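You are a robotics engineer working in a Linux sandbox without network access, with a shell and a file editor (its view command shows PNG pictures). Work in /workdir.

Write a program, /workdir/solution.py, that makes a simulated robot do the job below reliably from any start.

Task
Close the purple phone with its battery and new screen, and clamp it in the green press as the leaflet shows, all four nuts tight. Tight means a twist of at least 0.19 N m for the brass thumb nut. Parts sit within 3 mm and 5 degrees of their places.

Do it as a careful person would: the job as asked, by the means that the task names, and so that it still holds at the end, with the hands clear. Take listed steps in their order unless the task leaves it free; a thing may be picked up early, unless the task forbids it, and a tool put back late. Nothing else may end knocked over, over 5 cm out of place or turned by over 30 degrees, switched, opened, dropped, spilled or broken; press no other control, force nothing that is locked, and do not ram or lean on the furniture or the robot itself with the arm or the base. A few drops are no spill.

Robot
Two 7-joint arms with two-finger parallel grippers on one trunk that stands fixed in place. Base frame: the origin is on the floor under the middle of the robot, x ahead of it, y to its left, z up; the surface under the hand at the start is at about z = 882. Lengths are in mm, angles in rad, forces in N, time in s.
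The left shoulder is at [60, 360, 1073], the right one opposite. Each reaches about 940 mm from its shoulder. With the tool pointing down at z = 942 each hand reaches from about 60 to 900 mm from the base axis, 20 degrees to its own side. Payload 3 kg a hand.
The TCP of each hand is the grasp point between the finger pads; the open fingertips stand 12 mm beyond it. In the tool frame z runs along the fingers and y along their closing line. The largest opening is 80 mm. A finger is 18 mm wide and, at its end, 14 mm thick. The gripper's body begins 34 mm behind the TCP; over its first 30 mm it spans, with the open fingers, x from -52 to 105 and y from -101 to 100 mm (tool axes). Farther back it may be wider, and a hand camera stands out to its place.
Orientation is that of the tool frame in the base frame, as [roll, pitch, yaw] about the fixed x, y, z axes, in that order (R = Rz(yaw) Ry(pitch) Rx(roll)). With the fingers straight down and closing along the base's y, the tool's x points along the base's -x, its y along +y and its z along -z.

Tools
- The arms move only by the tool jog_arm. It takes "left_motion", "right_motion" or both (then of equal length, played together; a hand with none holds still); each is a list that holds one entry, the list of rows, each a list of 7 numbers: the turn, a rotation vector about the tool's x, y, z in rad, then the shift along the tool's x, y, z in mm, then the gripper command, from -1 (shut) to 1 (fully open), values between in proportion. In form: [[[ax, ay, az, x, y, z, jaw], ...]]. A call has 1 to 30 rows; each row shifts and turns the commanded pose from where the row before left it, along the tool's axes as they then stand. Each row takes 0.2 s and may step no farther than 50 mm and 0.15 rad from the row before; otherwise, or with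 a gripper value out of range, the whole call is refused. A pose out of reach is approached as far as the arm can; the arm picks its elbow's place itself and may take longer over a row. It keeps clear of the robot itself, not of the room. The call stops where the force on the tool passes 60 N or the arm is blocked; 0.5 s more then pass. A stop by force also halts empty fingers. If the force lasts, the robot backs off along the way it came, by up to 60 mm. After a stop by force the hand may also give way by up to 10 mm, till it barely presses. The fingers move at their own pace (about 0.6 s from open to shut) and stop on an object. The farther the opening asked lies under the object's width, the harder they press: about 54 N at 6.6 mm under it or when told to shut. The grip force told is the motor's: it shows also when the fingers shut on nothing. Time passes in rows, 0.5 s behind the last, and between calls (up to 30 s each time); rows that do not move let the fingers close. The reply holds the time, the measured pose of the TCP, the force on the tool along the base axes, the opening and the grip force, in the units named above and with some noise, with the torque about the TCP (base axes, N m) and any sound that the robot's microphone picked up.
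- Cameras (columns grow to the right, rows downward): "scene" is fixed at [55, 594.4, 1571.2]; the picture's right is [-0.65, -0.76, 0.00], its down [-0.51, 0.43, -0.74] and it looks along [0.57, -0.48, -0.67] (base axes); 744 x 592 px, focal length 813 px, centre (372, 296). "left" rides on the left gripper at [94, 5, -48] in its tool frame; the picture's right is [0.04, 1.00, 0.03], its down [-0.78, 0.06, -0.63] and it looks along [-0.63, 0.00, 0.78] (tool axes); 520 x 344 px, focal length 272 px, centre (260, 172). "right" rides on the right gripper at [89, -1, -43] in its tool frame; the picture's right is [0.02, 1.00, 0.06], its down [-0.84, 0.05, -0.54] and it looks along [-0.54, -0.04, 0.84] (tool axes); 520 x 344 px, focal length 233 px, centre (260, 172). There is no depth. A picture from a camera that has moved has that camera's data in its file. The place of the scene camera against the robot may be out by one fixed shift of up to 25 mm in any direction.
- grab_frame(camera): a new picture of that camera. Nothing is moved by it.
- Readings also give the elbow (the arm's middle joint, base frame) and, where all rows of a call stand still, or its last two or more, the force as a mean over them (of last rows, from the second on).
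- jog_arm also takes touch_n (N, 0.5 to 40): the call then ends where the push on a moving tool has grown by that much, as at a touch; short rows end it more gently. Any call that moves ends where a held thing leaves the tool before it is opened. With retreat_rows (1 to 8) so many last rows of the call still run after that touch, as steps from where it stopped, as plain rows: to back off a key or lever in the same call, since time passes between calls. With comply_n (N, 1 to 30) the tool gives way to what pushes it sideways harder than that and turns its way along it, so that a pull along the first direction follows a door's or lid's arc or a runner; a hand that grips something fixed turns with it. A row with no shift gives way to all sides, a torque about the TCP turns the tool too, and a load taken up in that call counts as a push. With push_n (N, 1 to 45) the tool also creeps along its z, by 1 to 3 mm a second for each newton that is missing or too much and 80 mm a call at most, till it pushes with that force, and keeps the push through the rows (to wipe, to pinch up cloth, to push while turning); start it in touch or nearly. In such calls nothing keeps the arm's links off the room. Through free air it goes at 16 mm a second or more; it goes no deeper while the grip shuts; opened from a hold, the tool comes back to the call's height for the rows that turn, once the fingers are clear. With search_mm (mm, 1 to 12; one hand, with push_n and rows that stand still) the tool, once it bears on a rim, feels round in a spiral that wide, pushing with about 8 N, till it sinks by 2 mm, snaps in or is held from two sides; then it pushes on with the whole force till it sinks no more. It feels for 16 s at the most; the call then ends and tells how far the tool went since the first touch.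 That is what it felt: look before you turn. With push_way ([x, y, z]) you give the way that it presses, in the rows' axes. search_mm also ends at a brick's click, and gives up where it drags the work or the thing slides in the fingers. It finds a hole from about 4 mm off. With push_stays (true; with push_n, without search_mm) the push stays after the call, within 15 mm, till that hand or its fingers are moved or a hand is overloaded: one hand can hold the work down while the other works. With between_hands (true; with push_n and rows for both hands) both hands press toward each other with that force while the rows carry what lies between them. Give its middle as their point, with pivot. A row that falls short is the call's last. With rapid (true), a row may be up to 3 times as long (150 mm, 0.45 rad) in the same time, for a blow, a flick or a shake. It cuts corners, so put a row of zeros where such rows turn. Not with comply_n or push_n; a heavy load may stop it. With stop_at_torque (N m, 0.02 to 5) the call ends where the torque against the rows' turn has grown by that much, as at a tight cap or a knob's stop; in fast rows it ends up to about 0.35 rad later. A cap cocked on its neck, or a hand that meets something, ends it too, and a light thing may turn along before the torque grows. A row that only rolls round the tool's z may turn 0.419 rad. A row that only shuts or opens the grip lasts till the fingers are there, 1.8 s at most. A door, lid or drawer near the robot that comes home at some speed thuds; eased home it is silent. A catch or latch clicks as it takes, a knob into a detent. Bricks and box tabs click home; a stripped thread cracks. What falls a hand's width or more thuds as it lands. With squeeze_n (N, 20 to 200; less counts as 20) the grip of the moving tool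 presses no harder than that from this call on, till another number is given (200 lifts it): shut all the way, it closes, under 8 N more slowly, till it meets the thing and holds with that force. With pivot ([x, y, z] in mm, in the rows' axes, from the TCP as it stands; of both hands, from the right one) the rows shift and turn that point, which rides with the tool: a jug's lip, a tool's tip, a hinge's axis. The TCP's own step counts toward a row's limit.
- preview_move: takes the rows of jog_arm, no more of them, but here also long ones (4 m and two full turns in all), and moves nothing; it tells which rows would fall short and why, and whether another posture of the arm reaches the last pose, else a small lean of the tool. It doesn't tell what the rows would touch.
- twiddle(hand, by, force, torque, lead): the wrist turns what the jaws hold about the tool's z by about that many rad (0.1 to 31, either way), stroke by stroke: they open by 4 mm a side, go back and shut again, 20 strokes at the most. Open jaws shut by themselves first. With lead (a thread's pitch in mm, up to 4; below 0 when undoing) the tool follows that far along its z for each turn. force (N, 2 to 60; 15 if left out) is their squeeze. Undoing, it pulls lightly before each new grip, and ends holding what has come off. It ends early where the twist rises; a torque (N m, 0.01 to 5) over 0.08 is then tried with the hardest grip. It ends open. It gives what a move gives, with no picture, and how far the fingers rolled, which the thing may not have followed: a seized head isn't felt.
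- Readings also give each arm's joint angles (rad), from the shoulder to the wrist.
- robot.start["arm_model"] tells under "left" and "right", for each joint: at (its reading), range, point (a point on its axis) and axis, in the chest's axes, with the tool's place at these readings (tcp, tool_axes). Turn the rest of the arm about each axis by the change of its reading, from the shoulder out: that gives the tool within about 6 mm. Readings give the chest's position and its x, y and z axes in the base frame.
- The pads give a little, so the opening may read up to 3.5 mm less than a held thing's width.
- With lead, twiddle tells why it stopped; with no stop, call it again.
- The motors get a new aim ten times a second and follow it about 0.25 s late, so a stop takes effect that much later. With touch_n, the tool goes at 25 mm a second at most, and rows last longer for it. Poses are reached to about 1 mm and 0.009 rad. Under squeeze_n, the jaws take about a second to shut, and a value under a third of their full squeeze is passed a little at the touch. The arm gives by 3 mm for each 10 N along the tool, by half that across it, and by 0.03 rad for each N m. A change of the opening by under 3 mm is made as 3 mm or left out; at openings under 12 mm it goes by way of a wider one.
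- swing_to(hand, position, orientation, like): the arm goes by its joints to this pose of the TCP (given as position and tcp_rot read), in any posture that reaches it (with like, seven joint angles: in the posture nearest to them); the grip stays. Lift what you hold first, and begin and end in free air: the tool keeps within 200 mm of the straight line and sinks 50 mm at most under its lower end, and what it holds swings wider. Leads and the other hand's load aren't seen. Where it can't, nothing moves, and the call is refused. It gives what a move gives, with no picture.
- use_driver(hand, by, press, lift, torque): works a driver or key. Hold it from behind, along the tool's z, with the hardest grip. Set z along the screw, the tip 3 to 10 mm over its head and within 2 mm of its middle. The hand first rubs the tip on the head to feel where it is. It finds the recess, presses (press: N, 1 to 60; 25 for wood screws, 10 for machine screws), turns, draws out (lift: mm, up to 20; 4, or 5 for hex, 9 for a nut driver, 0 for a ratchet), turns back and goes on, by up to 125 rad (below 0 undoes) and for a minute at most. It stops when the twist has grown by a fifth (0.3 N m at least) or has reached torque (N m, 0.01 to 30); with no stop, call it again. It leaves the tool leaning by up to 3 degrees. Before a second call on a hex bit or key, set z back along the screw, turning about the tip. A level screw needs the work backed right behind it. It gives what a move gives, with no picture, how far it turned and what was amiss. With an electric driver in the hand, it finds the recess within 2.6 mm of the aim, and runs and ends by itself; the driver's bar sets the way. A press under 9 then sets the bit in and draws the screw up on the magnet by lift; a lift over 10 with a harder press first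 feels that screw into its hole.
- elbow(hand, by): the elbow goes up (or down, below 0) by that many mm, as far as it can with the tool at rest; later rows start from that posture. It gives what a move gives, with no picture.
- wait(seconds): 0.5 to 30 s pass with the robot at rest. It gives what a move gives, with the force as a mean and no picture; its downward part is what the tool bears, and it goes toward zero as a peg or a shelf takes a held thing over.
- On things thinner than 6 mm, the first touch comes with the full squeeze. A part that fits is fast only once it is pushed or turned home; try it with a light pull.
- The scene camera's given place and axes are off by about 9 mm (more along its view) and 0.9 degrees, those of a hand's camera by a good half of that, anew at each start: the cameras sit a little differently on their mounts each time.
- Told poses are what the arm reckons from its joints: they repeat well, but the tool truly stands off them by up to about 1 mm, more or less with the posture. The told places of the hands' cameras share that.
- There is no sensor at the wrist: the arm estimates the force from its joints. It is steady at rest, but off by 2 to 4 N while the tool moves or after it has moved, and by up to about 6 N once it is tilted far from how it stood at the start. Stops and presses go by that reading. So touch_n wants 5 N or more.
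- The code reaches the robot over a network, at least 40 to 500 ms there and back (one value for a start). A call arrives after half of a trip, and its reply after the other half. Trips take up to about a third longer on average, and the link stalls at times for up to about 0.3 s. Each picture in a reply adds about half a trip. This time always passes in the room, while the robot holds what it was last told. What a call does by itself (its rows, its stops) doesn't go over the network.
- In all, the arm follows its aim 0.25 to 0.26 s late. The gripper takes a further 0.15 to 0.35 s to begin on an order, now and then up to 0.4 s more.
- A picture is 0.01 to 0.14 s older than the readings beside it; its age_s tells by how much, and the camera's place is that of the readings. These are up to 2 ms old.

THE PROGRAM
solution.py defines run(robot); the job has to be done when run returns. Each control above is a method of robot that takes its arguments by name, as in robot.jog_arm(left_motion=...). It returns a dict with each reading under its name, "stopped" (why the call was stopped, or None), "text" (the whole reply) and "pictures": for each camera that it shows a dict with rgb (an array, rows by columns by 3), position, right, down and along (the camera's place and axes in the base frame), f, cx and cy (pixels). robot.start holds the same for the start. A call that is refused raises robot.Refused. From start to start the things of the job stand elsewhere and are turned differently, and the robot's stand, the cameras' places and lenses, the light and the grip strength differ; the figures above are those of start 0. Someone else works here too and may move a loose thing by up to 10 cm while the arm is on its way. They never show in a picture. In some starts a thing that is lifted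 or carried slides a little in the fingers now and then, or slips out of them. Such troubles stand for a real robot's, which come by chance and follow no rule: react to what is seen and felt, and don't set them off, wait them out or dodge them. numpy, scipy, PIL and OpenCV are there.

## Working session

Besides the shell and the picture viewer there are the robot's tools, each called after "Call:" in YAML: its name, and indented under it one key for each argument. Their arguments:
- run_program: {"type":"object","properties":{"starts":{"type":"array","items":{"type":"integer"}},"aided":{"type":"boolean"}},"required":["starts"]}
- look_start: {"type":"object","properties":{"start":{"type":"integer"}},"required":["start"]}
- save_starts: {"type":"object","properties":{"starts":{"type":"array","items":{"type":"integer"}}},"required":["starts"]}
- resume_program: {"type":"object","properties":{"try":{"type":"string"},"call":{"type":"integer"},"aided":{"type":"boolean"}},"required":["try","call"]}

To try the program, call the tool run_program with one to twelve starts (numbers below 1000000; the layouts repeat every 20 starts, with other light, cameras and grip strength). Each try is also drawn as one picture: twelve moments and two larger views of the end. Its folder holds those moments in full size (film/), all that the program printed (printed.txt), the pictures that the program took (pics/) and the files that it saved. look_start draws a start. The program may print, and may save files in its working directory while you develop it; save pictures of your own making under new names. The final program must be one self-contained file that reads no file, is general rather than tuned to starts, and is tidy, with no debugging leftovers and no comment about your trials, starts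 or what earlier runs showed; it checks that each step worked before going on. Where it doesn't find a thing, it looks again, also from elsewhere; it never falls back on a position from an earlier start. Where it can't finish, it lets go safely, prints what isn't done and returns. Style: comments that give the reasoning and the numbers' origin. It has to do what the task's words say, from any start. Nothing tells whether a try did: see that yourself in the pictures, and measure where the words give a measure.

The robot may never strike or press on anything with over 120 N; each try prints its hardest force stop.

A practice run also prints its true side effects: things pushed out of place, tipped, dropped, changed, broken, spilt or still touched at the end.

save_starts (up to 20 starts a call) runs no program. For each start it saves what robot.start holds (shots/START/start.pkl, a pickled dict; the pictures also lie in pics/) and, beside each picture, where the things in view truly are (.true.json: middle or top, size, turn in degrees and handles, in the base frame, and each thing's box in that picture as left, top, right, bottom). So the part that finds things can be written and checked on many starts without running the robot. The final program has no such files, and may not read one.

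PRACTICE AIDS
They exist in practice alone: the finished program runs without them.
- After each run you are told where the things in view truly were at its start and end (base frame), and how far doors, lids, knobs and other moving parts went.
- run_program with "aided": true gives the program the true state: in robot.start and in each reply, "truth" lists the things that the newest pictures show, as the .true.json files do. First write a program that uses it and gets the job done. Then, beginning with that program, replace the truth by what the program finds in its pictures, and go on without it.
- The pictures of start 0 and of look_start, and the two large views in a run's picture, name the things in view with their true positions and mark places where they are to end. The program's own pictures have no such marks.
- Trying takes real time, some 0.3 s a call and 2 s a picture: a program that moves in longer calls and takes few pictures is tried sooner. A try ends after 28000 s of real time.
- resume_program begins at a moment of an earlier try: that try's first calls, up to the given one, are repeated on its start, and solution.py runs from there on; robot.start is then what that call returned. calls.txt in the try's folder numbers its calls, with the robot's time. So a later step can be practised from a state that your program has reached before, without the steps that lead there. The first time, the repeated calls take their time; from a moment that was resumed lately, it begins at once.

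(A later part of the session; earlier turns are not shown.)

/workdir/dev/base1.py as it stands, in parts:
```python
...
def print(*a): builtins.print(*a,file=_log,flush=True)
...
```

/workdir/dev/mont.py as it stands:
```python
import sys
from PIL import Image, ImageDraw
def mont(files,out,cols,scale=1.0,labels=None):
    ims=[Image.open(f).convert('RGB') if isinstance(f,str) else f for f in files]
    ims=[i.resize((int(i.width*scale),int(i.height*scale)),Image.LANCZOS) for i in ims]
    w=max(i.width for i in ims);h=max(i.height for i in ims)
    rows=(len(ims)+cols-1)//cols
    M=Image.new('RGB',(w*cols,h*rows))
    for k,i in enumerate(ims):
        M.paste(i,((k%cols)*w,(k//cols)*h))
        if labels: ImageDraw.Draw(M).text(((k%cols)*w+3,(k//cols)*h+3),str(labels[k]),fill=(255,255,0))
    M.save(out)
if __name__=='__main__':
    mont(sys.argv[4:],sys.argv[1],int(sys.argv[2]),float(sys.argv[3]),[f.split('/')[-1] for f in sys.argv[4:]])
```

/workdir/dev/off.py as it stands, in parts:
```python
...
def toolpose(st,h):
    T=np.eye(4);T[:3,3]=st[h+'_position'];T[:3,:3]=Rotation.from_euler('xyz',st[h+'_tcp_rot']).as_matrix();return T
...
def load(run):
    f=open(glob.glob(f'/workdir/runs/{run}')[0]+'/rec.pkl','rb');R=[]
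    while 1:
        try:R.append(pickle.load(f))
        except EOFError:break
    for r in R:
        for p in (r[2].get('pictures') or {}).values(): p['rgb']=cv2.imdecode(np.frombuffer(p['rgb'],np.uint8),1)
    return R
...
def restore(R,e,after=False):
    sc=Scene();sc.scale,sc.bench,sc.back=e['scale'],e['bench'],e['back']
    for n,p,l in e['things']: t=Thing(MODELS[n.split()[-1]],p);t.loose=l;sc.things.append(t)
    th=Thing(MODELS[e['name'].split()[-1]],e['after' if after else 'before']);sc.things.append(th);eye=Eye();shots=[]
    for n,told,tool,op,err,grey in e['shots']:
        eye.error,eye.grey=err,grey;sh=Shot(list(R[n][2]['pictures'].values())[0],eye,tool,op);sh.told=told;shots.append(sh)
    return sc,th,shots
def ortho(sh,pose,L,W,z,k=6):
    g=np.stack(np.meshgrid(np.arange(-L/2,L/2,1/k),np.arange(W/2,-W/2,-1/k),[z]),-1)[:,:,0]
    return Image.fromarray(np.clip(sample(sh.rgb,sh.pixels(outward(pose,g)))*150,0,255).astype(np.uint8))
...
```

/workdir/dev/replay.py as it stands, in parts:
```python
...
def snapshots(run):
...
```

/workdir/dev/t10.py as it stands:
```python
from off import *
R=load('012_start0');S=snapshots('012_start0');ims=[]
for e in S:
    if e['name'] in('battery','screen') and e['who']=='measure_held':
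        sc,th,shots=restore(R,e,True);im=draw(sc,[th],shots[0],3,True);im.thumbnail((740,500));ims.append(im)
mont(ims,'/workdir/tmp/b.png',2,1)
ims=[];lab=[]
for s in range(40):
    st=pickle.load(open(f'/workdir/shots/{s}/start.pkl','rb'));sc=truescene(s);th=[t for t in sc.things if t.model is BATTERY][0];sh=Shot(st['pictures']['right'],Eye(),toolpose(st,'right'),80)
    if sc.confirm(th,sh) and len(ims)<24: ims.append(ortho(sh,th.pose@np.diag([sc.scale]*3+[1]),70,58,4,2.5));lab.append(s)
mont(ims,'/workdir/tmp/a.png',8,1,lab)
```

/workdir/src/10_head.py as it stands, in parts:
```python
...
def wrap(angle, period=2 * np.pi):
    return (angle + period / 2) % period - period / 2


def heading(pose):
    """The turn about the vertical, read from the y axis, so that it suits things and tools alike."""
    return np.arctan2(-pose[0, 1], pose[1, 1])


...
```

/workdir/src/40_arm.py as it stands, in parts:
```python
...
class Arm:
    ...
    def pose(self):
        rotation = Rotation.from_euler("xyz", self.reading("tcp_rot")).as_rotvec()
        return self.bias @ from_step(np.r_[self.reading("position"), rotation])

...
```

View /workdir/runs/012_start0/film.png

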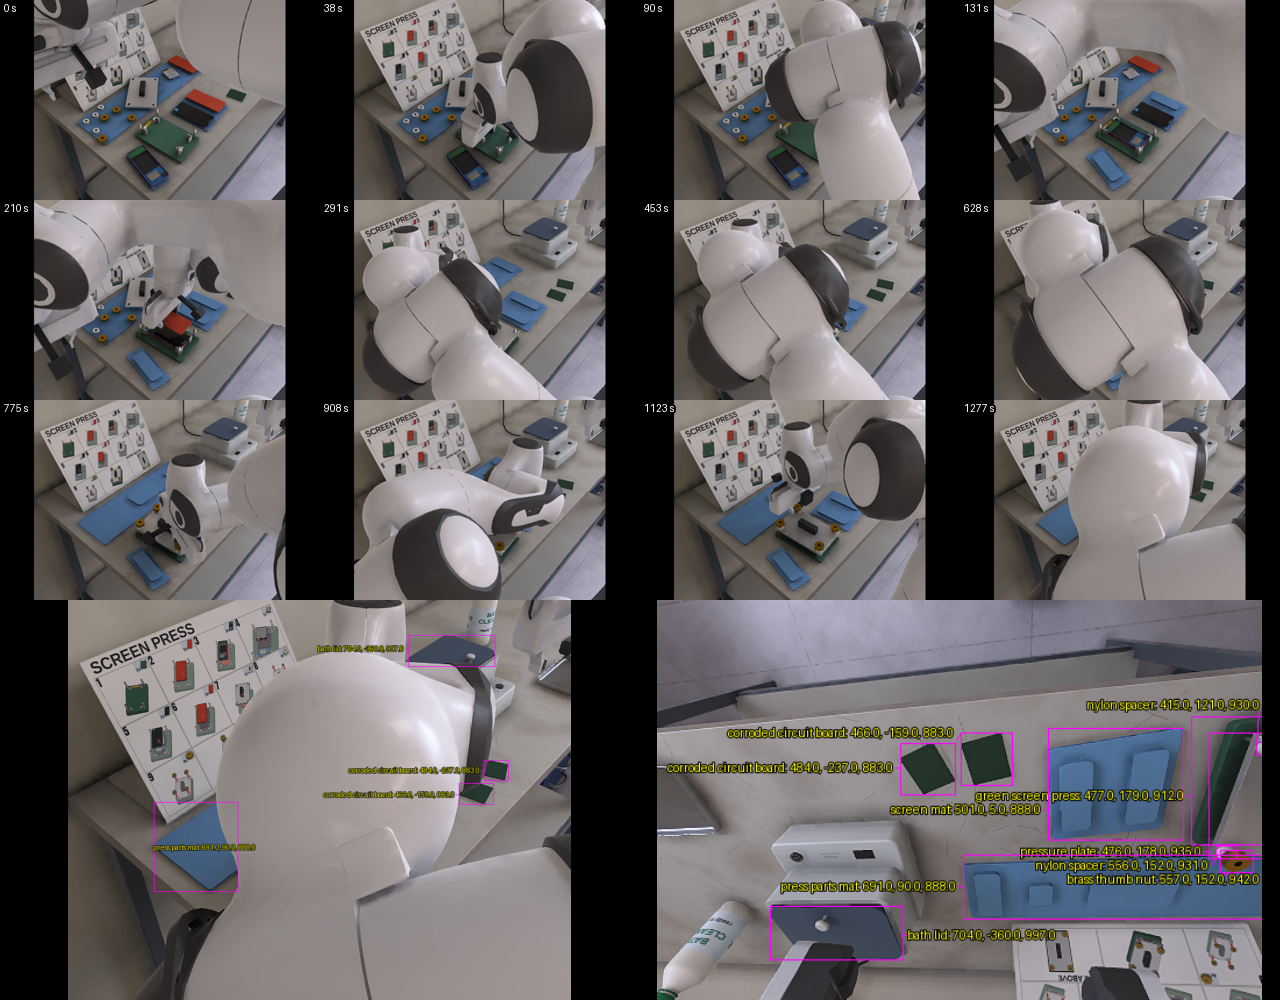

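```bash
cd /workdir/dev && cat > t11.py <<'E'
from off import *
R=load('012_start0');S=snapshots('012_start0');ims=[]
for e in S:
    if e['name']=='battery' and e['who'] in('pick',):
        sc,th,shots=restore(R,e,True)
        for sh in shots: ims.append(ortho(sh,th.pose@np.diag([sc.scale]*3+[1]),70,58,4,10))
mont(ims,'/workdir/tmp/a.png',2,1)
E
rm -f ../tmp/a.png ../tmp/b.png; python t10.py; python t11.py; cat pfit.py t4.py
```

```text
"""fit model parameters to stored views"""
from off import *
def locs(model,scale,pose,shot):
    axis,tangent,faces,least,bevel,tint,owner=np.split(model.edges,[3,6,9,10,11,14],axis=1)
    n=unit(np.cross(tangent,inward(pose,shot.camera[:3,3])-axis*scale));return (axis+bevel*n)*scale
def pfit(build,par,sets,free,its=6,cal=False,doubt=LYING,reach=(3,2.5,2,2,2,2,2,2,2,2),sig=1.5):
    """sets: (scene,thing,shots). scale is held at scene.scale"""
    p0=dict(par);par=dict(par);nf=len(free)
    for it in range(its):
        M=build(**par);Ms=[build(**{**par,k:par[k]+1e-6}) for k in free]
        for i,k in enumerate(free):
            if Ms[i].edges.shape!=M.edges.shape: par[k]+=.003
        M=build(**par);Ms=[build(**{**par,k:par[k]+1e-6}) for k in free]
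        D=[np.full(nf,sig)];S=[np.array([par[k]-p0[k] for k in free])];offs=[];o=nf
        for sc,th,shots in sets:
            th.model=M;offs.append(o);o+=12+6*len(shots)
            D+=[doubt,MOUNT*3 if cal else MOUNT*1e-6,np.tile(SWAY,len(shots))];S+=[np.zeros(12)]+[s.sway for s in shots]
        D=np.concatenate(D);S=np.concatenate(S)/D;R=[];B=[];OW=[]
        for (sc,th,shots),o in zip(sets,offs):
            for j,sh in enumerate(shots):
                l,a,m=sc._match_edges(th,sh,reach[it]);l=l[np.isfinite(m)]
                if not len(l):continue
                miss,bp,bc,bs=sc._edge_equations(th,sh,reach[it])
                L=locs(M,sc.scale,th.pose,sh);idx=np.argmin(((l[:,None]-L[None])**2).sum(2),1)
                row=np.zeros((len(miss),len(D)))
                for i in range(nf): row[:,i]=((locs(Ms[i],sc.scale,th.pose,sh)[idx]-L[idx])*1e6*bp[:,:3]).sum(1)
                row[:,o:o+6]=bp;row[:,o+6:o+12]=bc;row[:,o+12+6*j:o+18+6*j]=bc;R.append(row*D);B.append(miss);OW.append(M.edges[idx,14])
        R=np.vstack(R);B=np.concatenate(B);x=np.zeros(len(D))
        for sp in(2,1,.7,.6):
            W=R.T/(1+((B-R@x)/sp)**2)**2;x=np.linalg.solve(W@R+np.eye(len(D)),W@B-S)
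        res=B-R@x;x*=D
        for i,k in enumerate(free): par[k]+=x[i]
        for (sc,th,shots),o in zip(sets,offs):
            th.pose=th.pose@from_step(x[o:o+6]);shots[0].eye.error=shots[0].eye.error@from_step(x[o+6:o+12])
            for j,sh in enumerate(shots): sh.sway=sh.sway+x[o+12+6*j:o+18+6*j]
    sd=np.sqrt(np.diag(np.linalg.inv(W@R+np.eye(len(D)))))*D
    print('n',len(B),'med',round(np.median(abs(res)),3),' '.join(f'{k}={par[k]:.2f}({sd[i]:.2f})' for i,k in enumerate(free)))
    for sc,th,shots in sets:
        print('  pose',step_between(np.eye(4),th.pose)*[1,1,1,57.3,57.3,57.3],'share %.2f'%sc.edge_share(th,shots),*(('eye',step_between(np.eye(4),shots[0].eye.error)*[1,1,1,1e3,1e3,1e3],'sway',np.std([s.sway for s in shots],0)*[1,1,1,1e3,1e3,1e3]) if cal else ()))
    return par
RUN={s:pickle.load(open(f'/workdir/runs/{r}/pics.pkl','rb')) for r,s in(('005_start0',0),('005_start9',9),('006_start4',4))}
from t3 import *
# eyes of start 4 from the press
for h,keys in(('right',['pad1_hover','pad1_down','pad1_after','bat_hover','bat_down','bat_after','screen_hover','screen_after','pad2_after']),('left',['phone_high','phone_over','phone_hover','phone_down','phone_after'])):
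    sc=truescene(4);press=[t for t in sc.things if t.model is PRESS][0];eye=Eye();sc.things=[press]
    shots=[mkshot(RUN[4][k],eye,h) for k in keys];q=sc.fit(press,shots,LYING,calibrate=True);q=sc.fit(press,shots,LYING,calibrate=True);print(h,q,step_between(np.eye(4),eye.error)*[1,1,1,1e3,1e3,1e3],sc.scale,press.pose[:3,3],truescene(4).scale)
sc=truescene(0);press=[t for t in sc.things if t.model is PRESS][0];eye=Eye()
shots=[mkshot(p,eye,'right') for k,p in RUN[0].items() if k.startswith('r_')];q=sc.fit(press,shots,LYING,calibrate=True);print(q,step_between(np.eye(4),eye.error)*[1,1,1,1e3,1e3,1e3],sc.scale,press.pose[:3,3])
EY[0,'right']=step_between(np.eye(4),eye.error)
ims=[]
def go(model,build,par,keys,fixed=(),**k):
    print('==',model.name);sets=mk(model,keys,**k)
    for sc,th,shots in sets: th.model=build(**par);th.z0=th.pose[2,3];sc.fit(th,shots,LYING,NARROW)
    sets=[x for x in sets if x[0].edge_share(x[1],x[2])>.45];print([x[1].z0 for x in sets],[len(x[2]) for x in sets])
    pfit(build,par,sets[:5],[k for k in par if k not in fixed],its=7)
    for sc,th,shots in (sets[0],sets[-1]):
        im=draw(sc,[th],min(shots,key=lambda x:np.linalg.norm(x.camera[:3,3]-th.pose[:3,3])),3,True);im.thumbnail((380,380));ims.append(im)
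def phone(L,W,c,bev,iL,iW,ic,bx,bl,bw,bz,gx,gl,gw,gz,sx,sy,sl,sw,sz,lo):
    m=Model('phone',132,59,8,2*np.pi)
    m.block(0,0,L,W,lo,8,corner=c,bevel=bev,tint=PURPLER);m.mark(0,0,iL,iW,8,corner=ic,tint=DARKER,sunk=True)
    m.mark(bx,0,bl,bw,bz,corner=2,tint=BLUER,sunk=True);m.mark(gx,0,gl,gw,gz,corner=2,tint=GREENER,sunk=True);m.mark(sx,sy,sl,sw,sz,tint=LIGHTER);return m
def pad(L,W,H,c,bev):
    m=Model('pad',132,59,6,np.pi);m.block(0,0,L,W,0,H,corner=c,bevel=bev,tint=REDDER);return m
def screen(L,W,H,c,bev,tx,ty,tl,tw,tz,sx,sl,sw):
    m=Model('screen',132,59,6,np.pi);m.block(0,0,L,W,0,H,corner=c,bevel=bev,tint=DARKER);m.mark(tx,ty,tl,tw,H+tz,tint=BLUER);m.mark(sx,0,sl,sw,H+.1,tint=LIGHTER);return m
def bat(L,W,H,c,bev,sx,sl,sw,cx,cy,cl,cw,cz):
    m=Model('battery',62,50,4,np.pi);m.block(0,0,L,W,0,H,corner=c,bevel=bev);m.mark(sx,0,sl,sw,H+.1,tint=DARKER);m.mark(cx,cy,cl,cw,H+cz,tint=YELLOWER);return m
def plate(L,W,H,c,sx,sy,d,hl,hw,hc,hb,top):
    m=Model('plate',168,108,8,np.pi);m.block(0,0,L,W,0,H,corner=c,bevel=.3)
    for x,y in np.sign(STUDS): m.mark(x*sx,y*sy,d,d,H,corner=d/2)
    m.block(0,0,hl,hw,H,top,corner=hc,bevel=hb,tint=DARKER);return m
def spacer(D,H,d,bev):
    m=Model('spacer',20,20,8,0);m.block(0,0,D,D,0,H,corner=D/2,bevel=bev,tint=LIGHTER);m.mark(0,0,d,d,H,corner=d/2,tint=DARKER);return m
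go(SPACER,spacer,dict(D=20.1,H=8.01,d=9.01,bev=.2),('nut',),near=200)
def nut(D,H,d,bev):
    m=Model('nut',20,20,8,0);m.block(0,0,D,D,0,H,corner=D/2,bevel=bev,tint=BRASSIER);m.mark(0,0,d,d,H,corner=d/2,tint=DARKER);return m
go(NUT,nut,dict(D=27.4,H=13.01,d=8.21,bev=.2),('nut',),near=200)
mont(ims,'/workdir/tmp/b.png',4,1)
```

View /workdir/tmp/a.png

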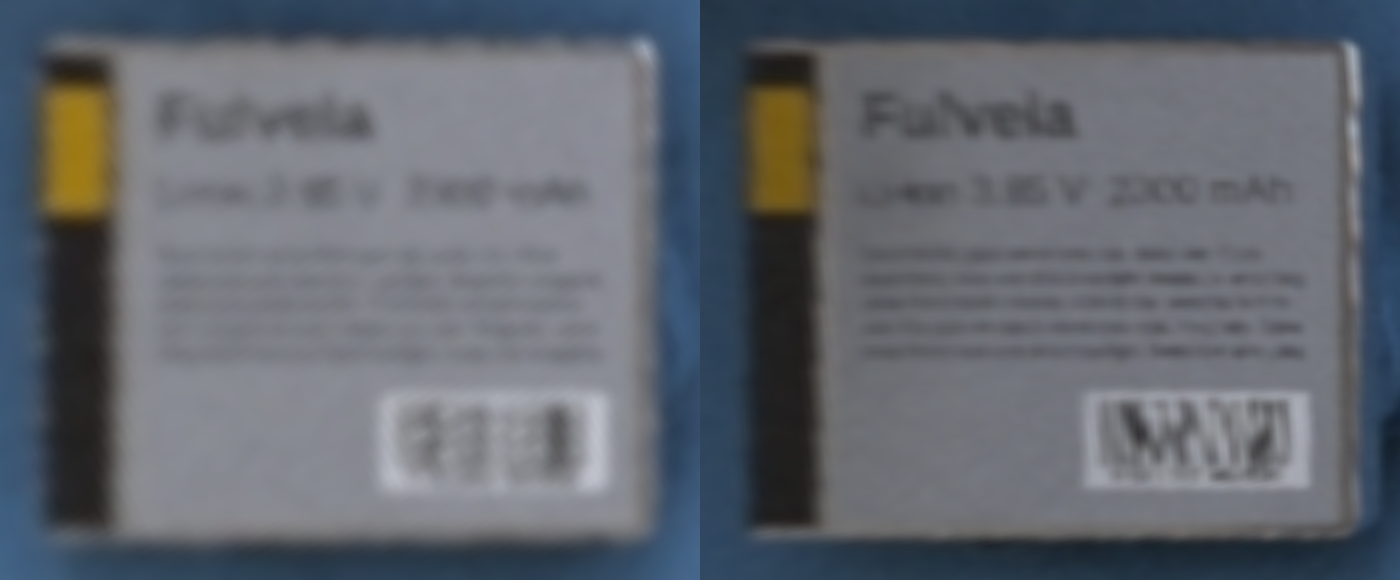

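View /workdir/tmp/b.png

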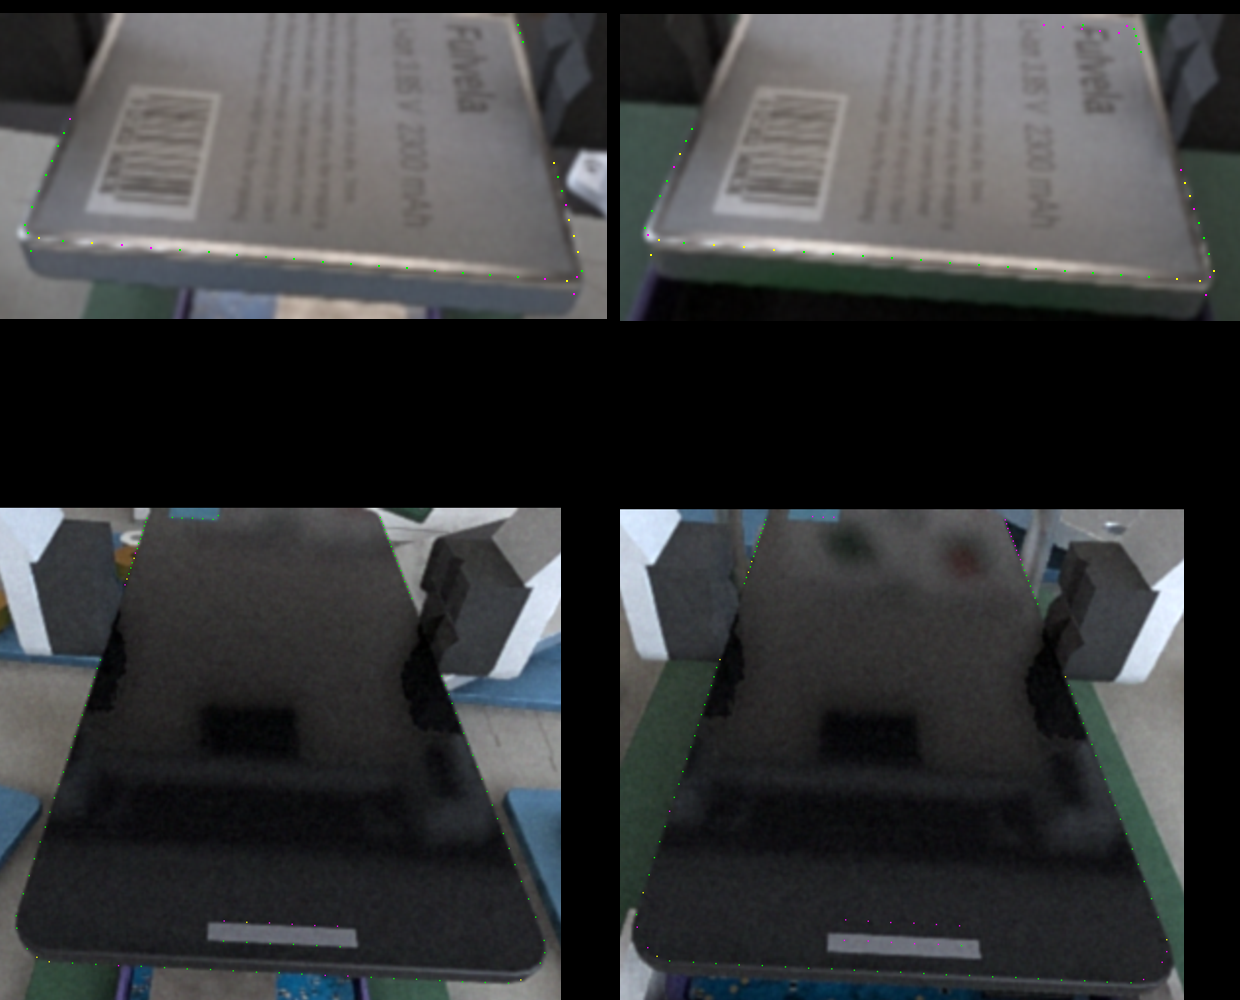

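```bash
cd /workdir && grep -c twiddle runs/*/calls.txt; grep -h twiddle runs/*/calls.txt | cut -c1-200 | head -12; for r in 007 008 009 010; do echo == $r; cut -c1-210 runs/${r}_start4/printed.txt | grep -i -A1 "twid" | head -14; done
```

```text
runs/003_start4/calls.txt:0
runs/005_start0/calls.txt:0
runs/005_start9/calls.txt:0
runs/006_start4/calls.txt:6
runs/007_start4/calls.txt:3
runs/008_start4/calls.txt:3
runs/009_start4/calls.txt:3
runs/010_start4/calls.txt:0
runs/011_start0/calls.txt:0
runs/011_start18/calls.txt:0
runs/012_start0/calls.txt:0
runs/012_start18/calls.txt:0
253 268.4 s twiddle
255 334.0 s twiddle
257 406.4 s twiddle
287 453.7 s twiddle
289 531.4 s twiddle
291 556.9 s twiddle
253 268.4 s twiddle
255 334.0 s twiddle
257 406.4 s twiddle
253 268.4 s twiddle
255 334.0 s twiddle
257 406.4 s twiddle
== 007
== 008
== 009
== 010
```

```bash
cd /workdir/dev && cat > t12.py <<'E'
from off import *
R=load('012_start0')
for i in (388,389,513):
    print(i,R[i][0],{k:v for k,v in R[i][1].items() if 'motion' not in k});print(R[i][2]['text'][:1500] if i==388 else R[i][2]['stopped'])
print(R[388][2].keys())
print(R[0][2]['arm_model']['left'])
E
python t12.py
```

```text
388 jog_arm {'stop_at_torque': 0.4}
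time: 810.1
left_position: [396.5, 203.8, 951.0]
left_tcp_rot: [3.14, 0.004, -1.839]
left_ft_force: [-0.1, 1.3, -0.9]
left_ft_torque: [-0.32, -0.15, -0.16]
left_gripper_width: 25.4
left_finger_force: 32.4
left_joint angles: [-0.264, -0.445, 0.756, 2.763, 0.435, 0.764, 1.419]
left_elbow: [-4.0, 283.9, 1384.0]
right_position: [400.5, -170.1, 1182.4]
right_tcp_rot: [-3.14, 0.005, -3.137]
right_ft_force: [-0.2, -1.0, -0.9]
right_ft_torque: [0.05, -0.06, 0.09]
right_gripper_width: 66.7
right_finger_force: 0.1
right_joint angles: [0.134, -0.569, 0.297, 2.313, 0.159, 1.377, 0.353]
right_elbow: [-45.9, -349.9, 1382.1]
left joints allow a turn about the tool's z of: [6.109, -1.047]
chest position: [-0.1, 0.4, 1073.1]
chest axes: [[1.0, 0.0, 0.0], [0.0, 1.0, -0.0002], [0.0, 0.0002, 1.0]]
stopped in row 2 (left hand): the torque grew by the amount asked; the commanded pose is now the measured one
389 jog_arm {}
None
513 jog_arm {'stop_at_torque': 0.4}
None
dict_keys(['stopped', 'text', 'time', 'left_position', 'left_tcp_rot', 'left_ft_force', 'left_ft_torque', 'left_gripper_width', 'left_finger_force', 'left_joint angles', 'left_elbow', 'right_position', 'right_tcp_rot', 'right_ft_force', 'right_ft_torque', 'right_gripper_width', 'right_finger_force', 'right_joint angles', 'right_elbow', "left joints allow a turn about the tool's z of", 'chest position', 'chest axes', 'stopped in row 2 (left hand)', 'truth', 'pictures'])
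{'at': [-0.09146, -0.38135, -0.02339, 2.09474, -0.00838, 1.42977, -0.11065], 'range': [[-2.86234, 2.86234], [-1.72788, 1.72788], [-2.86234, 2.86234], [0.10472, 3.03687], [-2.86234, 2.86234], [-0.57596, 3.12414], [-3.64774, 2.07694]], 'point': [[60.0, 360.0, 0.0], [60.0, 360.0, 0.0], [-57.1, 349.3, 293.3], [18.9, 358.2, 324.0], [408.2, 402.6, 351.1], [408.2, 402.6, 351.1], [495.5, 412.4, 244.0]], 'axis': [[0.0, 0.0, -1.0], [-0.0913, 0.9958, 0.0], [0.3707, 0.034, -0.9281], [-0.1129, 0.9936, -0.0087], [-0.9837, -0.1105, 0.1421], [-0.1117, 0.9937, -0.0004], [0.0015, 0.0006, 1.0]], 'slides': [False, False, False, False, False, False, False], 'tcp': [495.4, 412.3, 144.0], 'tool_axes': [[-1.0, -0.0013, 0.0015], [-0.0013, 1.0, -0.0006], [-0.0015, -0.0006, -1.0]]}
```

```bash
cd /workdir && ls runs/006_start4 runs/010_start4 runs/009_start4; grep -n -B2 -A6 twiddle runs/006_start4/solution.py | cut -c1-200 | head -40; tail -n 28 runs/006_start4/printed.txt | cut -c1-260; for f in runs/006_start4/log.txt; do grep -n -i "roll\|stopped" $f | cut -c1-330 | tail -12; done
```

```text
runs/006_start4:
bat_after.png
bat_down.png
bat_grip.png
bat_held.png
bat_high.png
bat_hover.png
bat_over.png
calls.txt
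film
film.png
log.txt
nut0_after.png
nut0_down.png
nut0_grip.png
nut0_held.png
nut0_high.png
nut0_hover.png
nut0_over.png
nut0_tw0.png
nut0_tw1.png
nut0_tw2.png
nut1_after.png
nut1_down.png
nut1_grip.png
nut1_held.png
nut1_high.png
nut1_hover.png
nut1_over.png
nut1_tw0.png
nut1_tw1.png
nut1_tw2.png
pad1_after.png
pad1_down.png
pad1_grip.png
pad1_held.png
pad1_high.png
pad1_hover.png
pad1_over.png
pad2_after.png
pad2_down.png
pad2_grip.png
pad2_held.png
pad2_high.png
pad2_hover.png
pad2_over.png
phone_after.png
phone_down.png
phone_grip.png
phone_held.png
phone_high.png
phone_hover.png
phone_over.png
pics
pics.pkl
plate_after.png
plate_down.png
plate_grip.png
plate_held.png
plate_high.png
plate_hover.png
plate_over.png
printed.txt
screen_after.png
screen_down.png
screen_grip.png
screen_held.png
screen_high.png
screen_hover.png
screen_over.png
solution.py
spacer0_after.png
spacer0_down.png
spacer0_grip.png
spacer0_held.png
spacer0_high.png
spacer0_hover.png
spacer0_over.png
spacer1_after.png
spacer1_down.png
spacer1_grip.png
spacer1_held.png
spacer1_high.png
spacer1_hover.png
spacer1_over.png

runs/009_start4:
calls.txt
end.png
film
film.png
log.txt
pics
pics.pkl
printed.txt
solution.py

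runs/010_start4:
calls.txt
film
film.png
log.txt
pics
printed.txt
solution.py
73-        if name.startswith('nut'):
74-            for k in range(4):
75:                r=robot.twiddle(hand=h,by=6.28 if k==0 else 31,force=15,torque=.25,lead=1.25);b.last=r;b.show(h,'tw');print(r['text'].split('chest axes')[1]);brief(b.pic(h,name+f'_tw{k}'))
76-                if r['stopped']:break
77-        jaw(b,h,wid+8)
78-        b.go(h,q+[0,0,40],None,step=20);brief(b.pic(h,name+'_after'))
79-        b.go(h,[*q[:2],H],None)
80-        if y2-y>2:b.go(h,[*q[:2],H],Rz((y+y2)/2)@DOWN)
81-    pads=sorted(tr(S,'pad'),key=lambda t:t['centre'][0])
160:go [309.4 164.6 924.6] err [-0.3 -0.7  5.2] [0.   0.01 0.  ] t 194.6 [309.1, 163.9, 929.8] [3.138, -0.005, -3.053] F [-0.7, 0.0, -0.2] T [-0.02, -0.12, 0.12] w 17.4 17.8 stopped in row 14 (left hand): the force on the tool changed by as much as was asked; the commanded pose now lies on the row's line, as far along as the too
183:go [452.6  95.4 924.6] err [-0.4  0.2  5.8] [0. 0. 0.] t 223.0 [452.2, 95.6, 930.4] [3.14, -0.004, -3.053] F [0.1, 1.8, 0.8] T [-0.08, -0.01, 0.12] w 17.2 17.3 stopped in row 15 (left hand): the force on the tool changed by as much as was asked; the commanded pose now lies on the row's line, as far along as the tool got
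206:go [309.4 164.6 942.6] err [0.5 0.5 2. ] [-0. -0. -0.] t 248.2 [309.9, 165.1, 944.6] [-3.138, 0.003, -3.058] F [1.1, 1.3, -0.9] T [-0.1, -0.03, 0.12] w 26.0 17.9 stopped in row 7 (left hand): the force on the tool changed by as much as was asked; the commanded pose now lies on the row's line, as far along as the tool got
210:fingers rolled: 6.283
215:fingers rolled: 17.453
220:fingers rolled: 14.277
222:stopped: the twist at the wrist rose to the torque asked for
245:go [452.6  95.4 942.6] err [-0.7  0.6  3. ] [ 0.   -0.   -0.01] t 433.8 [451.9, 96.0, 945.6] [-3.142, 0.004, -3.06] F [1.4, -0.9, 0.6] T [0.0, 0.06, 0.11] w 24.7 18.5 stopped in row 7 (left hand): the force on the tool changed by as much as was asked; the commanded pose now lies on the row's line, as far along as the tool go
249:fingers rolled: 6.283
254:fingers rolled: 16.109
259:fingers rolled: 0.471
261:stopped: the twist at the wrist rose to the torque asked for
```

```bash
cd /workdir/dev && cat > t12.py <<'E'
from off import *
R=load('012_start0')
T=np.array([r[2]['right_ft_torque'] for r in R[200:520] if 'right_ft_torque' in r[2]]);print(T.mean(0),T.std(0),np.diff(T,axis=0).std(0)/1.41)
F=np.array([r[2]['right_ft_force'] for r in R[200:520] if 'right_ft_torque' in r[2]]);print(F.mean(0),F.std(0),np.diff(F,axis=0).std(0)/1.41)
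for i in list(range(211,226))+list(range(386,399)):
    r=R[i][2];rows=np.array(R[i][1]['left_motion'][0]);print(i,r['time'],len(rows),rows[:,2].sum().round(2),rows[-1,6].round(2),{k:v for k,v in R[i][1].items() if 'motion' not in k},r['left_ft_torque'],r['left_joint angles'][6],r['left_gripper_width'],r['left_finger_force'],[ (k,v) for k,v in r.items() if 'mean' in k])
print(R[213][2]['text'][-500:])
E
python t12.py; cat ../runs/010_start4/log.txt | cut -c1-200 | tail -40
```

```text
[ 0.07 -0.11  0.02] [0.11 0.11 0.09] [0.06 0.06 0.05]
[-0.97 -1.17 -0.13] [0.78 0.81 0.82] [0.38 0.37 0.37]
211 389.7 18 5.32 -1.0 {} [-0.29, 0.1, 0.0] -2.819 27.6 17.4 []
212 391.0 2 0.0 -1.0 {} [-0.35, 0.08, 0.01] -2.819 27.6 16.6 []
213 392.1 1 0.0 -1.0 {} [-0.32, 0.1, 0.01] -2.819 27.6 16.9 []
214 394.4 1 0.0 -0.11 {} [-0.35, 0.1, 0.01] -2.82 35.5 0.0 [('left_mean force', [0.09, 1.16, -0.17]), ('right_mean force', [-1.8, 0.13, -1.28])]
215 397.6 11 -4.19 -0.11 {} [-0.28, -0.01, -0.4] 0.956 35.5 0.1 []
216 399.4 1 0.0 -1.0 {} [-0.3, -0.2, -0.31] 0.953 26.9 16.0 [('left_mean force', [-0.13, 2.21, -0.16]), ('right_mean force', [-1.23, -0.49, -0.58])]
217 400.8 11 4.3 -1.0 {'stop_at_torque': 0.35} [-0.27, 0.01, -0.06] 0.745 25.7 16.0 []
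218 402.1 1 -0.0 -0.11 {} [-0.27, -0.04, -0.09] 0.742 35.8 0.1 [('left_mean force', [0.17, 1.36, -1.45]), ('right_mean force', [-1.28, -1.7, -0.56])]
219 403.6 3 -1.05 -0.11 {} [-0.29, -0.15, 0.05] 1.676 35.8 0.0 []
220 405.7 1 -0.0 -1.0 {} [-0.32, -0.21, 0.0] 1.67 27.4 15.9 [('left_mean force', [0.09, 1.11, 0.06]), ('right_mean force', [-1.33, -2.05, -0.81])]
221 409.7 13 5.02 -1.0 {'stop_at_torque': 0.35} [-0.12, 0.14, -0.05] -2.841 25.7 15.7 []
222 411.0 1 -0.0 -0.11 {} [-0.15, 0.07, -0.07] -2.843 35.5 0.1 [('left_mean force', [0.92, 1.75, -0.76]), ('right_mean force', [-0.83, -0.82, -0.22])]
223 414.2 11 -4.19 -0.11 {} [-0.14, -0.19, -0.13] 0.944 35.5 0.0 []
224 416.4 1 -0.0 -1.0 {} [-0.23, -0.21, -0.05] 0.939 27.4 16.1 [('left_mean force', [-1.11, 1.49, -0.93]), ('right_mean force', [-2.19, 0.12, -1.13])]
225 419.5 11 4.29 -1.0 {'stop_at_torque': 0.35} [-0.16, -0.05, -0.03] -2.936 25.7 15.5 []
386 806.7 12 -4.71 -0.11 {} [-0.29, -0.21, -0.22] 1.468 35.5 0.2 []
387 808.9 1 0.0 -1.0 {'squeeze_n': 40} [-0.29, -0.21, -0.24] 1.463 25.4 32.2 [('left_mean force', [-0.52, 1.41, -0.86]), ('right_mean force', [0.98, -1.83, -0.59])]
388 810.1 30 4.46 -1.0 {'stop_at_torque': 0.4} [-0.32, -0.15, -0.16] 1.419 25.4 32.4 []
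389 811.7 3 0.08 -1.0 {} [-0.31, -0.2, 0.22] 1.358 25.4 32.9 []
390 813.2 1 -0.0 -0.11 {} [-0.34, -0.23, -0.07] 1.346 35.5 0.1 [('left_mean force', [-0.52, 1.38, -1.36]), ('right_mean force', [-0.27, -1.23, -0.85])]
391 815.4 1 -0.0 -1.0 {'squeeze_n': 40} [-0.42, -0.25, -0.02] 1.347 25.4 32.5 [('left_mean force', [-0.53, 1.38, -1.29]), ('right_mean force', [-0.26, -1.24, -0.85])]
392 816.8 30 4.49 -1.0 {'stop_at_torque': 0.4} [-0.06, -0.09, -0.05] 1.187 25.4 32.9 []
393 818.3 3 0.08 -1.0 {} [-0.21, 0.04, 0.34] 1.126 25.4 32.3 []
394 819.8 1 -0.0 -0.11 {} [-0.18, 0.05, 0.1] 1.117 35.5 0.0 [('left_mean force', [0.27, 1.42, -0.81]), ('right_mean force', [-0.04, -1.22, -1.11])]
395 822.1 1 -0.0 -1.0 {'squeeze_n': 40} [-0.22, 0.05, 0.22] 1.119 25.4 31.8 [('left_mean force', [0.25, 1.4, -0.63]), ('right_mean force', [-0.08, -1.22, -1.11])]
396 823.4 29 4.27 -1.0 {'stop_at_torque': 0.4} [-0.19, -0.04, -0.14] 1.04 25.4 32.5 []
397 824.9 3 0.08 -1.0 {} [-0.04, -0.14, 0.35] 0.977 25.4 32.4 []
398 826.2 1 -0.0 -0.11 {} [-0.11, -0.16, 0.03] 0.965 35.5 0.0 [('left_mean force', [-0.76, 0.35, -1.16]), ('right_mean force', [-0.28, -0.7, -1.13])]
79.0, 626.8, 1219.0]
right_position: [400.4, -170.3, 1182.4]
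right_tcp_rot: [-3.14, 0.005, -3.137]
right_ft_force: [-1.9, 0.1, -1.3]
right_ft_torque: [-0.18, -0.27, -0.06]
right_gripper_width: 66.7
right_finger_force: 0.0
right_joint angles: [0.133, -0.569, 0.298, 2.313, 0.159, 1.377, 0.351]
right_elbow: [-45.9, -349.9, 1382.1]
left joints allow a turn about the tool's z of: [0.873, -5.585]
chest position: [-0.1, 0.1, 1073.1]
chest axes: [[1.0, 0.0, 0.0], [0.0, 1.0, -0.0001], [0.0, 0.0001, 1.0]]
a big mean [-0.39 -0.14 -0.2  -0.69 -0.46 -1.19] sd [0.44 0.36 0.39 3.79 2.18 1.94] [0.8  0.51 0.68]
b hold1 mean [-0.43 -0.29 -0.19 -0.44 -0.14  0.02] sd [0.21 0.27 0.27 2.7  1.51 2.39] [0.66 0.65 0.6 ]
c hold4 mean [-0.42 -0.27 -0.21 -0.44 -0.14  0.02] sd [0.2  0.27 0.28 2.7  1.51 2.39] [0.67 0.68 0.66]
d down30+2 mean [-0.35 -0.36 -0.03 -0.44 -0.14 -0.19] sd [0.29 0.32 0.31 2.7  1.51 2.77] [0.67 0.72 0.72]
e slow10 mean [-0.29 -0.36 -0.22 -0.41  0.13 -0.19] sd [0.29 0.26 0.29 2.77 1.39 2.77] [0.57 0.66 0.64]
f slow2 mean [-0.25 -0.36 -0.23 -0.47 -0.14 -0.05] sd [0.29 0.27 0.29 2.69 1.71 2.5 ] [0.75 0.53 0.67]
g crawl3 mean [-0.33 -0.34 -0.25 -0.47  0.14 -0.05] sd [0.34 0.29 0.34 2.76 1.4  2.5 ] [1.02 0.55 0.59]
h fix0 vs aim mean [-0.37 -0.43 -0.32  0.45  0.11 -0.23] sd [0.37 0.4  0.34 3.27 2.38 2.75] [0.7  0.88 0.48]
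h fix1 vs aim mean [-0.53 -0.31 -0.29  1.42  0.42  0.85] sd [0.39 0.39 0.37 2.36 2.14 2.79] [0.81 0.66 0.86]
h fix2 vs aim mean [-0.26 -0.22 -0.11 -0.12  0.53 -0.22] sd [0.24 0.37 0.22 3.26 1.94 2.77] [0.74 0.64 0.77]
i fix0 vs goal mean [-0.14 -0.19 -0.15  0.78  0.01 -0.19] sd [0.29 0.31 0.35 3.45 1.91 3.22] [0. 0. 0.]
i fix1 vs goal mean [-0.2   0.06 -0.01  1.2   0.32  1.02] sd [0.33 0.35 0.48 3.26 2.31 2.97] [0. 0. 0.]
i fix2 vs goal mean [ 0.21  0.11  0.17 -1.18  0.21 -0.77] sd [0.3  0.4  0.34 3.83 1.66 3.4 ] [0. 0. 0.]
j wait mean [-0.24 -0.19 -0.1  -0.15  0.37  0.35] sd [0.27 0.33 0.23 3.16 2.49 2.33] [0. 0. 0.]
a big [-0.48  0.2  -1.   -5.9  -3.55  0.35] 156.2
b hold1 [-0.38 -0.2  -0.7  -4.94 -3.3  -2.65] 157.0
c hold4 [-0.28 -0.2  -0.7  -4.94 -3.3  -2.65] 158.3
d down30+2 [ 0.12 -0.4   0.3  -4.94 -3.3  -2.65] 159.7
e slow10 [-0.68  0.   -0.1  -5.42 -1.36 -2.64] 161.3
f slow2 [-0.48  0.   -0.5  -4.94 -3.3  -2.65] 162.0
g crawl3 [-0.78  0.   -0.3  -5.42 -1.36 -2.64] 163.8
h fix0 vs aim [-0.03 -0.3  -0.41  1.86  3.57 -4.5 ] 164.6
h fix1 vs aim [-0.57 -0.3  -0.75  4.89 -1.74  1.67] 165.3
h fix2 vs aim [-0.34 -0.47  0.07 -1.96 -1.93 -2.59] 166.1
j wait [-0.34 -0.57  0.07 -1.96 -1.93 -2.59] 0
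a big [-1.01 -0.51  0.1   1.07 -2.32 -0.09] 169.0
b hold1 [-0.31 -0.71  0.1   0.58 -0.14  2.91] 169.8
c hold4 [-0.31 -0.71  0.1   0.58 -0.14  2.91] 171.1
d down30+2 [-0.11 -0.71 -0.1   0.58 -0.14  2.91] 172.5
e slow10 [-0.31 -0.71 -0.4   0.58 -0.14  2.91] 174.0
f slow2 [ 0.09 -0.81 -0.4   0.1  -2.08  2.91] 174.8
g crawl3 [-0.01 -0.91 -0.4   0.58 -0.14  2.91] 176.5
h fix0 vs aim [-0.53 -0.34 -0.48  0.49 -2.18 -3.05] 177.3
h fix1 vs aim [-0.59 -0.43  0.38 -0.58 -3.36  1.39] 178.1
h fix2 vs aim [-0.84 -0.44 -0.26 -0.84 -2.68  3.43] 178.8
j wait [-0.84 -0.44 -0.16 -1.32 -4.62  3.43] 0
```

```bash
cd /workdir/dev && cat > t13.py <<'E'
from off import *
R=load(sys.argv[1])
def hd(r,h): return heading(toolpose(r,h))
tr={}
for i in range(1,len(R)):
    n,k,r=R[i]
    if n!='jog_arm' or not r.get('truth'):continue
    h='left' if 'left_motion' in k else 'right'
    p=np.array(r[h+'_position']);c=[t for t in r['truth'] if t['name'].endswith('nut') and np.linalg.norm(t['centre'][:2]-p[:2])<4 and abs(t['foot_top_z'][0]+16-p[2])<6]
    pr=[t for t in r['truth'] if t['name'].endswith('press')]
    if not c or not pr or not 40<c[0]['foot_top_z'][0]-pr[0]['foot_top_z'][0]<61:continue
    t=c[0];key=tuple((np.array(t['centre'][:2])>np.array(pr[0]['centre'][:2])).astype(int))
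    q=R[i-1][2];dw=r[h+'_joint angles'][6]-q[h+'_joint angles'][6] if h+'_joint angles' in q and r[h+'_finger_force']>5 else 0
    L=tr.setdefault(key,[])
    if L:
        d=np.radians(t['yaw']-L[-1][2]);d=1.1*dw+wrap(d-1.1*dw)
        if abs(d-1.1*dw)>1: d=wrap(d)
        L.append((i,L[-1][1]-d/2/np.pi,t['yaw'],t['foot_top_z'],t['centre'][2]))
    else: L.append((i,0,t['yaw'],t['foot_top_z'],t['centre'][2]))
for k,L in tr.items():
    print(k);last=None
    for e in L:
        if last is None or abs(e[1]-last[1])>.04 or e[3:]!=last[3:] or e is L[-1]: print(' %.2f:%s/%s/%s'%(e[1],int(e[3][0])%100,int(e[4])%100,int(e[3][1])%100),end='');last=e
    print()
print(t)
E
python t13.py 012_start0; cat ../runs/009_start4/log.txt | cut -c1-150 | tail -32
```

```text
(np.int64(0), np.int64(1))
 0.00:41/48/55 0.84:40/47/54 0.90:40/47/54 1.66:39/46/53 2.30:39/46/53 3.04:38/45/52 3.69:37/44/51 4.39:36/43/50 5.06:35/42/49 5.54:35/42/49 5.55:35/42/48 5.81:34/41/48 6.53:33/40/47 6.59:33/40/47 6.61:33/40/48 6.61:33/40/48
(np.int64(1), np.int64(0))
 0.00:41/48/55 0.82:40/47/54 1.47:40/47/54 2.09:39/46/53 2.84:38/45/52 3.47:37/44/51 4.21:36/43/50 4.35:36/43/50 4.40:36/43/50 4.53:36/43/50 4.65:36/43/50 4.69:36/43/50 4.74:36/43/50 4.76:35/43/50 4.80:35/42/50 4.84:35/42/50 4.84:35/42/49 4.84:35/42/50 4.85:35/42/49 4.91:35/42/49 4.92:35/42/49
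(np.int64(0), np.int64(0))
 0.00:41/48/55 0.83:40/47/54 1.47:40/47/54 2.10:39/46/53 2.72:38/45/52 3.35:37/44/51 3.98:36/43/50 4.19:36/43/50 4.90:35/42/49 5.55:35/42/49 5.56:34/42/49 5.56:35/42/49 5.78:34/41/48 5.87:34/41/48 5.87:34/41/48
(np.int64(1), np.int64(1))
 0.00:41/48/55 0.80:40/47/54 1.56:39/46/53 2.30:39/46/53 3.05:38/45/52 3.80:37/44/51 4.40:36/43/50 5.10:35/42/49 5.32:35/42/49 5.38:35/42/49 5.46:35/42/49 5.51:35/42/49 5.51:35/42/49
{'name': 'brass thumb nut', 'centre': [538.0, 236.0, 942.0], 'size': [28.0, 28.0, 14.0], 'yaw': 102.0, 'tilt': 0, 'foot_top_z': [935.0, 949.0]}
go [572. 253. 894.] err [-0.1  0.6  0.6] [0.   0.   0.01] t 501.4 [571.9, 253.6, 894.6] [3.14, 0.0, -3.047] F [0.7, 0.3, -1.8] T [-0.1, -0.07, 0.07] w
go [572. 253. 894.] err [-0.3 -0.1 -0.5] [ 0.  0. -0.] t 502.2 [571.7, 252.9, 893.5] [3.139, 0.0, -3.056] F [0.8, 1.4, -1.7] T [-0.16, 0.1, 0.0] w 33.
jaw t 503.6 [571.7, 253.0, 893.5] [3.139, 0.0, -3.056] F [1.1, 1.0, -1.9] T [-0.12, 0.12, 0.01] w 25.5 17.1 None
go [572. 253. 990.] err [ 0.  -0.1  0.1] [ 0.  0. -0.] t 504.7 [572.0, 252.9, 990.1] [3.139, -0.002, -3.056] F [-0.2, 1.9, -1.0] T [-0.17, -0.03, 0.05
go [316.5  83.5 990. ] err [ 0.1  0.1 -0.3] [-0.01 -0.01  0.  ] t 507.5 [316.6, 83.6, 989.7] [-3.134, 0.004, -3.054] F [0.6, 1.0, -0.8] T [-0.06, -0.0
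go [316.5  83.5 952. ] err [ 0.5 -0.2 -0.2] [ 0.  0. -0.] t 508.2 [317.0, 83.3, 951.8] [3.138, -0.002, -3.055] F [0.1, 0.3, -0.4] T [-0.02, 0.01, 0.05
go [316.5  83.5 942. ] err [0.4 0.1 2.1] [ 0.01  0.   -0.  ] t 509.9 [316.9, 83.6, 944.1] [3.136, -0.002, -3.055] F [2.2, 0.8, -1.0] T [-0.16, 0.11, 0
down 509.9 [316.9  83.6 944.1] q7 0.82 F [2.2, 0.8, -1.0] Tz 0.12 w 25.7 18.6 [(937.0, 101.0), (930.0, -64.0), (937.0, 158.0), (903.0, 5.0)] stopped i
first 512.2 [316.   83.3 943.8] q7 -1.457 F [-1.4, 0.8, -0.6] Tz 0.06 w 25.7 18.5 [(936.0, -36.0), (930.0, -64.0), (937.0, 158.0), (903.0, 5.0)]  []
turn 520.6 [316.3  83.4 942.6] q7 -3.019 F [0.9, 0.3, -0.1] Tz 0.16 w 26.0 17.0 [(936.0, 42.0), (930.0, -64.0), (937.0, 158.0), (903.0, 5.0)]  []
turn 528.2 [316.5  83.6 941.2] q7 -3.126 F [-3.0, 1.6, -0.4] Tz 0.14 w 26.0 18.3 [(935.0, 120.0), (930.0, -64.0), (937.0, 158.0), (903.0, 5.0)]  []
turn 536.0 [316.2  83.4 939.5] q7 -3.117 F [3.1, 2.3, -0.7] Tz 0.17 w 24.4 18.4 [(934.0, -163.0), (930.0, -64.0), (937.0, 158.0), (903.0, 5.0)]  []
turn 543.1 [316.3  83.6 938.8] q7 -3.128 F [-2.9, 0.2, 1.3] Tz 0.07 w 25.2 18.7 [(933.0, -85.0), (930.0, -64.0), (937.0, 158.0), (903.0, 5.0)]  []
turn 550.9 [316.5  83.7 937.6] q7 -3.117 F [-0.6, 0.0, 1.4] Tz 0.12 w 26.0 18.2 [(932.0, -7.0), (930.0, -64.0), (937.0, 158.0), (903.0, 5.0)]  []
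turn 559.9 [316.6  83.4 936.5] q7 -3.119 F [-0.5, -0.1, -0.1] Tz 0.23 w 25.5 16.3 [(931.0, 71.0), (930.0, -64.0), (937.0, 158.0), (903.0, 5.0)] stoppe
open 561.1 [316.6  83.4 936.5] q7 -3.119 F [-0.3, 0.0, -0.3] Tz 0.24 w 33.5 0.0 [(931.0, 71.0), (930.0, -64.0), (937.0, 158.0), (903.0, 5.0)]  []
curve -0.05 -0.07 -0.07 567.0 [316.6  83.4 936.4] q7 -0.129 F [1.0, 1.0, -0.7] Tz 0.01 w 34.3 0.1 [(931.0, 73.0), (930.0, -64.0), (937.0, 158.0), (903
curve -0.05 -0.05 -0.05 570.2 [316.6  83.4 936.4] q7 -0.08 F [0.1, 0.6, 0.2] Tz 0.15 w 34.3 0.2 [(931.0, 76.0), (930.0, -64.0), (937.0, 158.0), (903.0
curve -0.3 0.02 0.02 574.1 [316.7  83.4 936.4] q7 0.204 F [1.2, -0.7, -1.3] Tz 0.06 w 34.3 0.0 [(931.0, 93.0), (930.0, -64.0), (937.0, 158.0), (903.0,
curve -0.3 0.01 -0.01 578.1 [316.7  83.5 936.5] q7 0.487 F [1.5, 0.0, -1.9] Tz 0.1 w 34.3 0.0 [(931.0, 110.0), (930.0, -64.0), (937.0, 158.0), (903.0,
curve -0.3 0.04 0.04 581.9 [316.7  83.5 936.6] q7 0.768 F [0.6, -1.0, -1.1] Tz 0.08 w 34.1 0.1 [(931.0, 127.0), (930.0, -64.0), (937.0, 158.0), (903.0
curve 0.15 -0.03 -0.03 585.6 [316.7  83.5 936.6] q7 0.632 F [0.3, 1.7, -1.0] Tz 0.03 w 34.1 0.0 [(931.0, 119.0), (930.0, -64.0), (937.0, 158.0), (903.
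curve 0.15 -0.02 -0.03 589.2 [316.7  83.5 936.5] q7 0.489 F [-0.4, 1.2, -1.0] Tz 0.05 w 34.1 0.1 [(931.0, 110.0), (930.0, -64.0), (937.0, 158.0), (903
curve 0.15 -0.03 -0.02 593.1 [316.7  83.4 936.5] q7 0.344 F [1.4, 0.0, -0.9] Tz 0.08 w 34.1 0.1 [(931.0, 102.0), (930.0, -64.0), (937.0, 158.0), (903.
curve 0.15 -0.01 -0.03 596.6 [316.7  83.4 936.5] q7 0.202 F [0.2, 1.3, -1.8] Tz 0.0 w 34.1 0.0 [(931.0, 93.0), (930.0, -64.0), (937.0, 158.0), (903.0,
curve 0.15 -0.02 0.01 600.5 [316.7  83.4 936.5] q7 0.058 F [1.3, -0.9, -0.1] Tz -0.03 w 34.1 0.0 [(931.0, 84.0), (930.0, -64.0), (937.0, 158.0), (903.
curve 0.15 0.02 0.02 604.1 [316.6  83.4 936.5] q7 -0.086 F [-0.5, 0.1, -1.6] Tz 0.1 w 34.1 0.0 [(931.0, 76.0), (930.0, -64.0), (937.0, 158.0), (903.0,
curve 0.15 0.07 0.03 608.0 [316.6  83.4 936.4] q7 -0.227 F [1.4, 0.9, -1.2] Tz 0.06 w 34.1 0.1 [(931.0, 67.0), (930.0, -64.0), (937.0, 158.0), (903.0,
curve 0.15 0.16 0.12 611.4 [316.6  83.3 936.4] q7 -0.372 F [0.7, 0.3, -1.0] Tz 0.07 w 34.1 0.0 [(931.0, 59.0), (930.0, -64.0), (937.0, 158.0), (903.0,
curve 0.15 0.85 0.86 615.3 [316.5  83.4 936.4] q7 -0.506 F [0.0, 1.2, -1.4] Tz 0.13 w 34.3 0.1 [(931.0, 54.0), (930.0, -64.0), (937.0, 158.0), (903.0,
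go [316.5  83.5 980. ] err [-0.3  0.4  0.2] [ 0.   -0.    0.01] t 617.8 [316.2, 83.9, 980.2] [3.14, 0.004, -3.049] F [-0.2, 0.4, -0.4] T [-0.13, 0.01,
TRUTH press [381.0, 130.0, 903.0] 5.0 T0 [875.0, 931.0]; plate [380.0, 131.0, 926.0] -175.0 T2 [908.0, 944.0]; spacer [309.0, 163.0, 919.0] -14.0 T0 [
```

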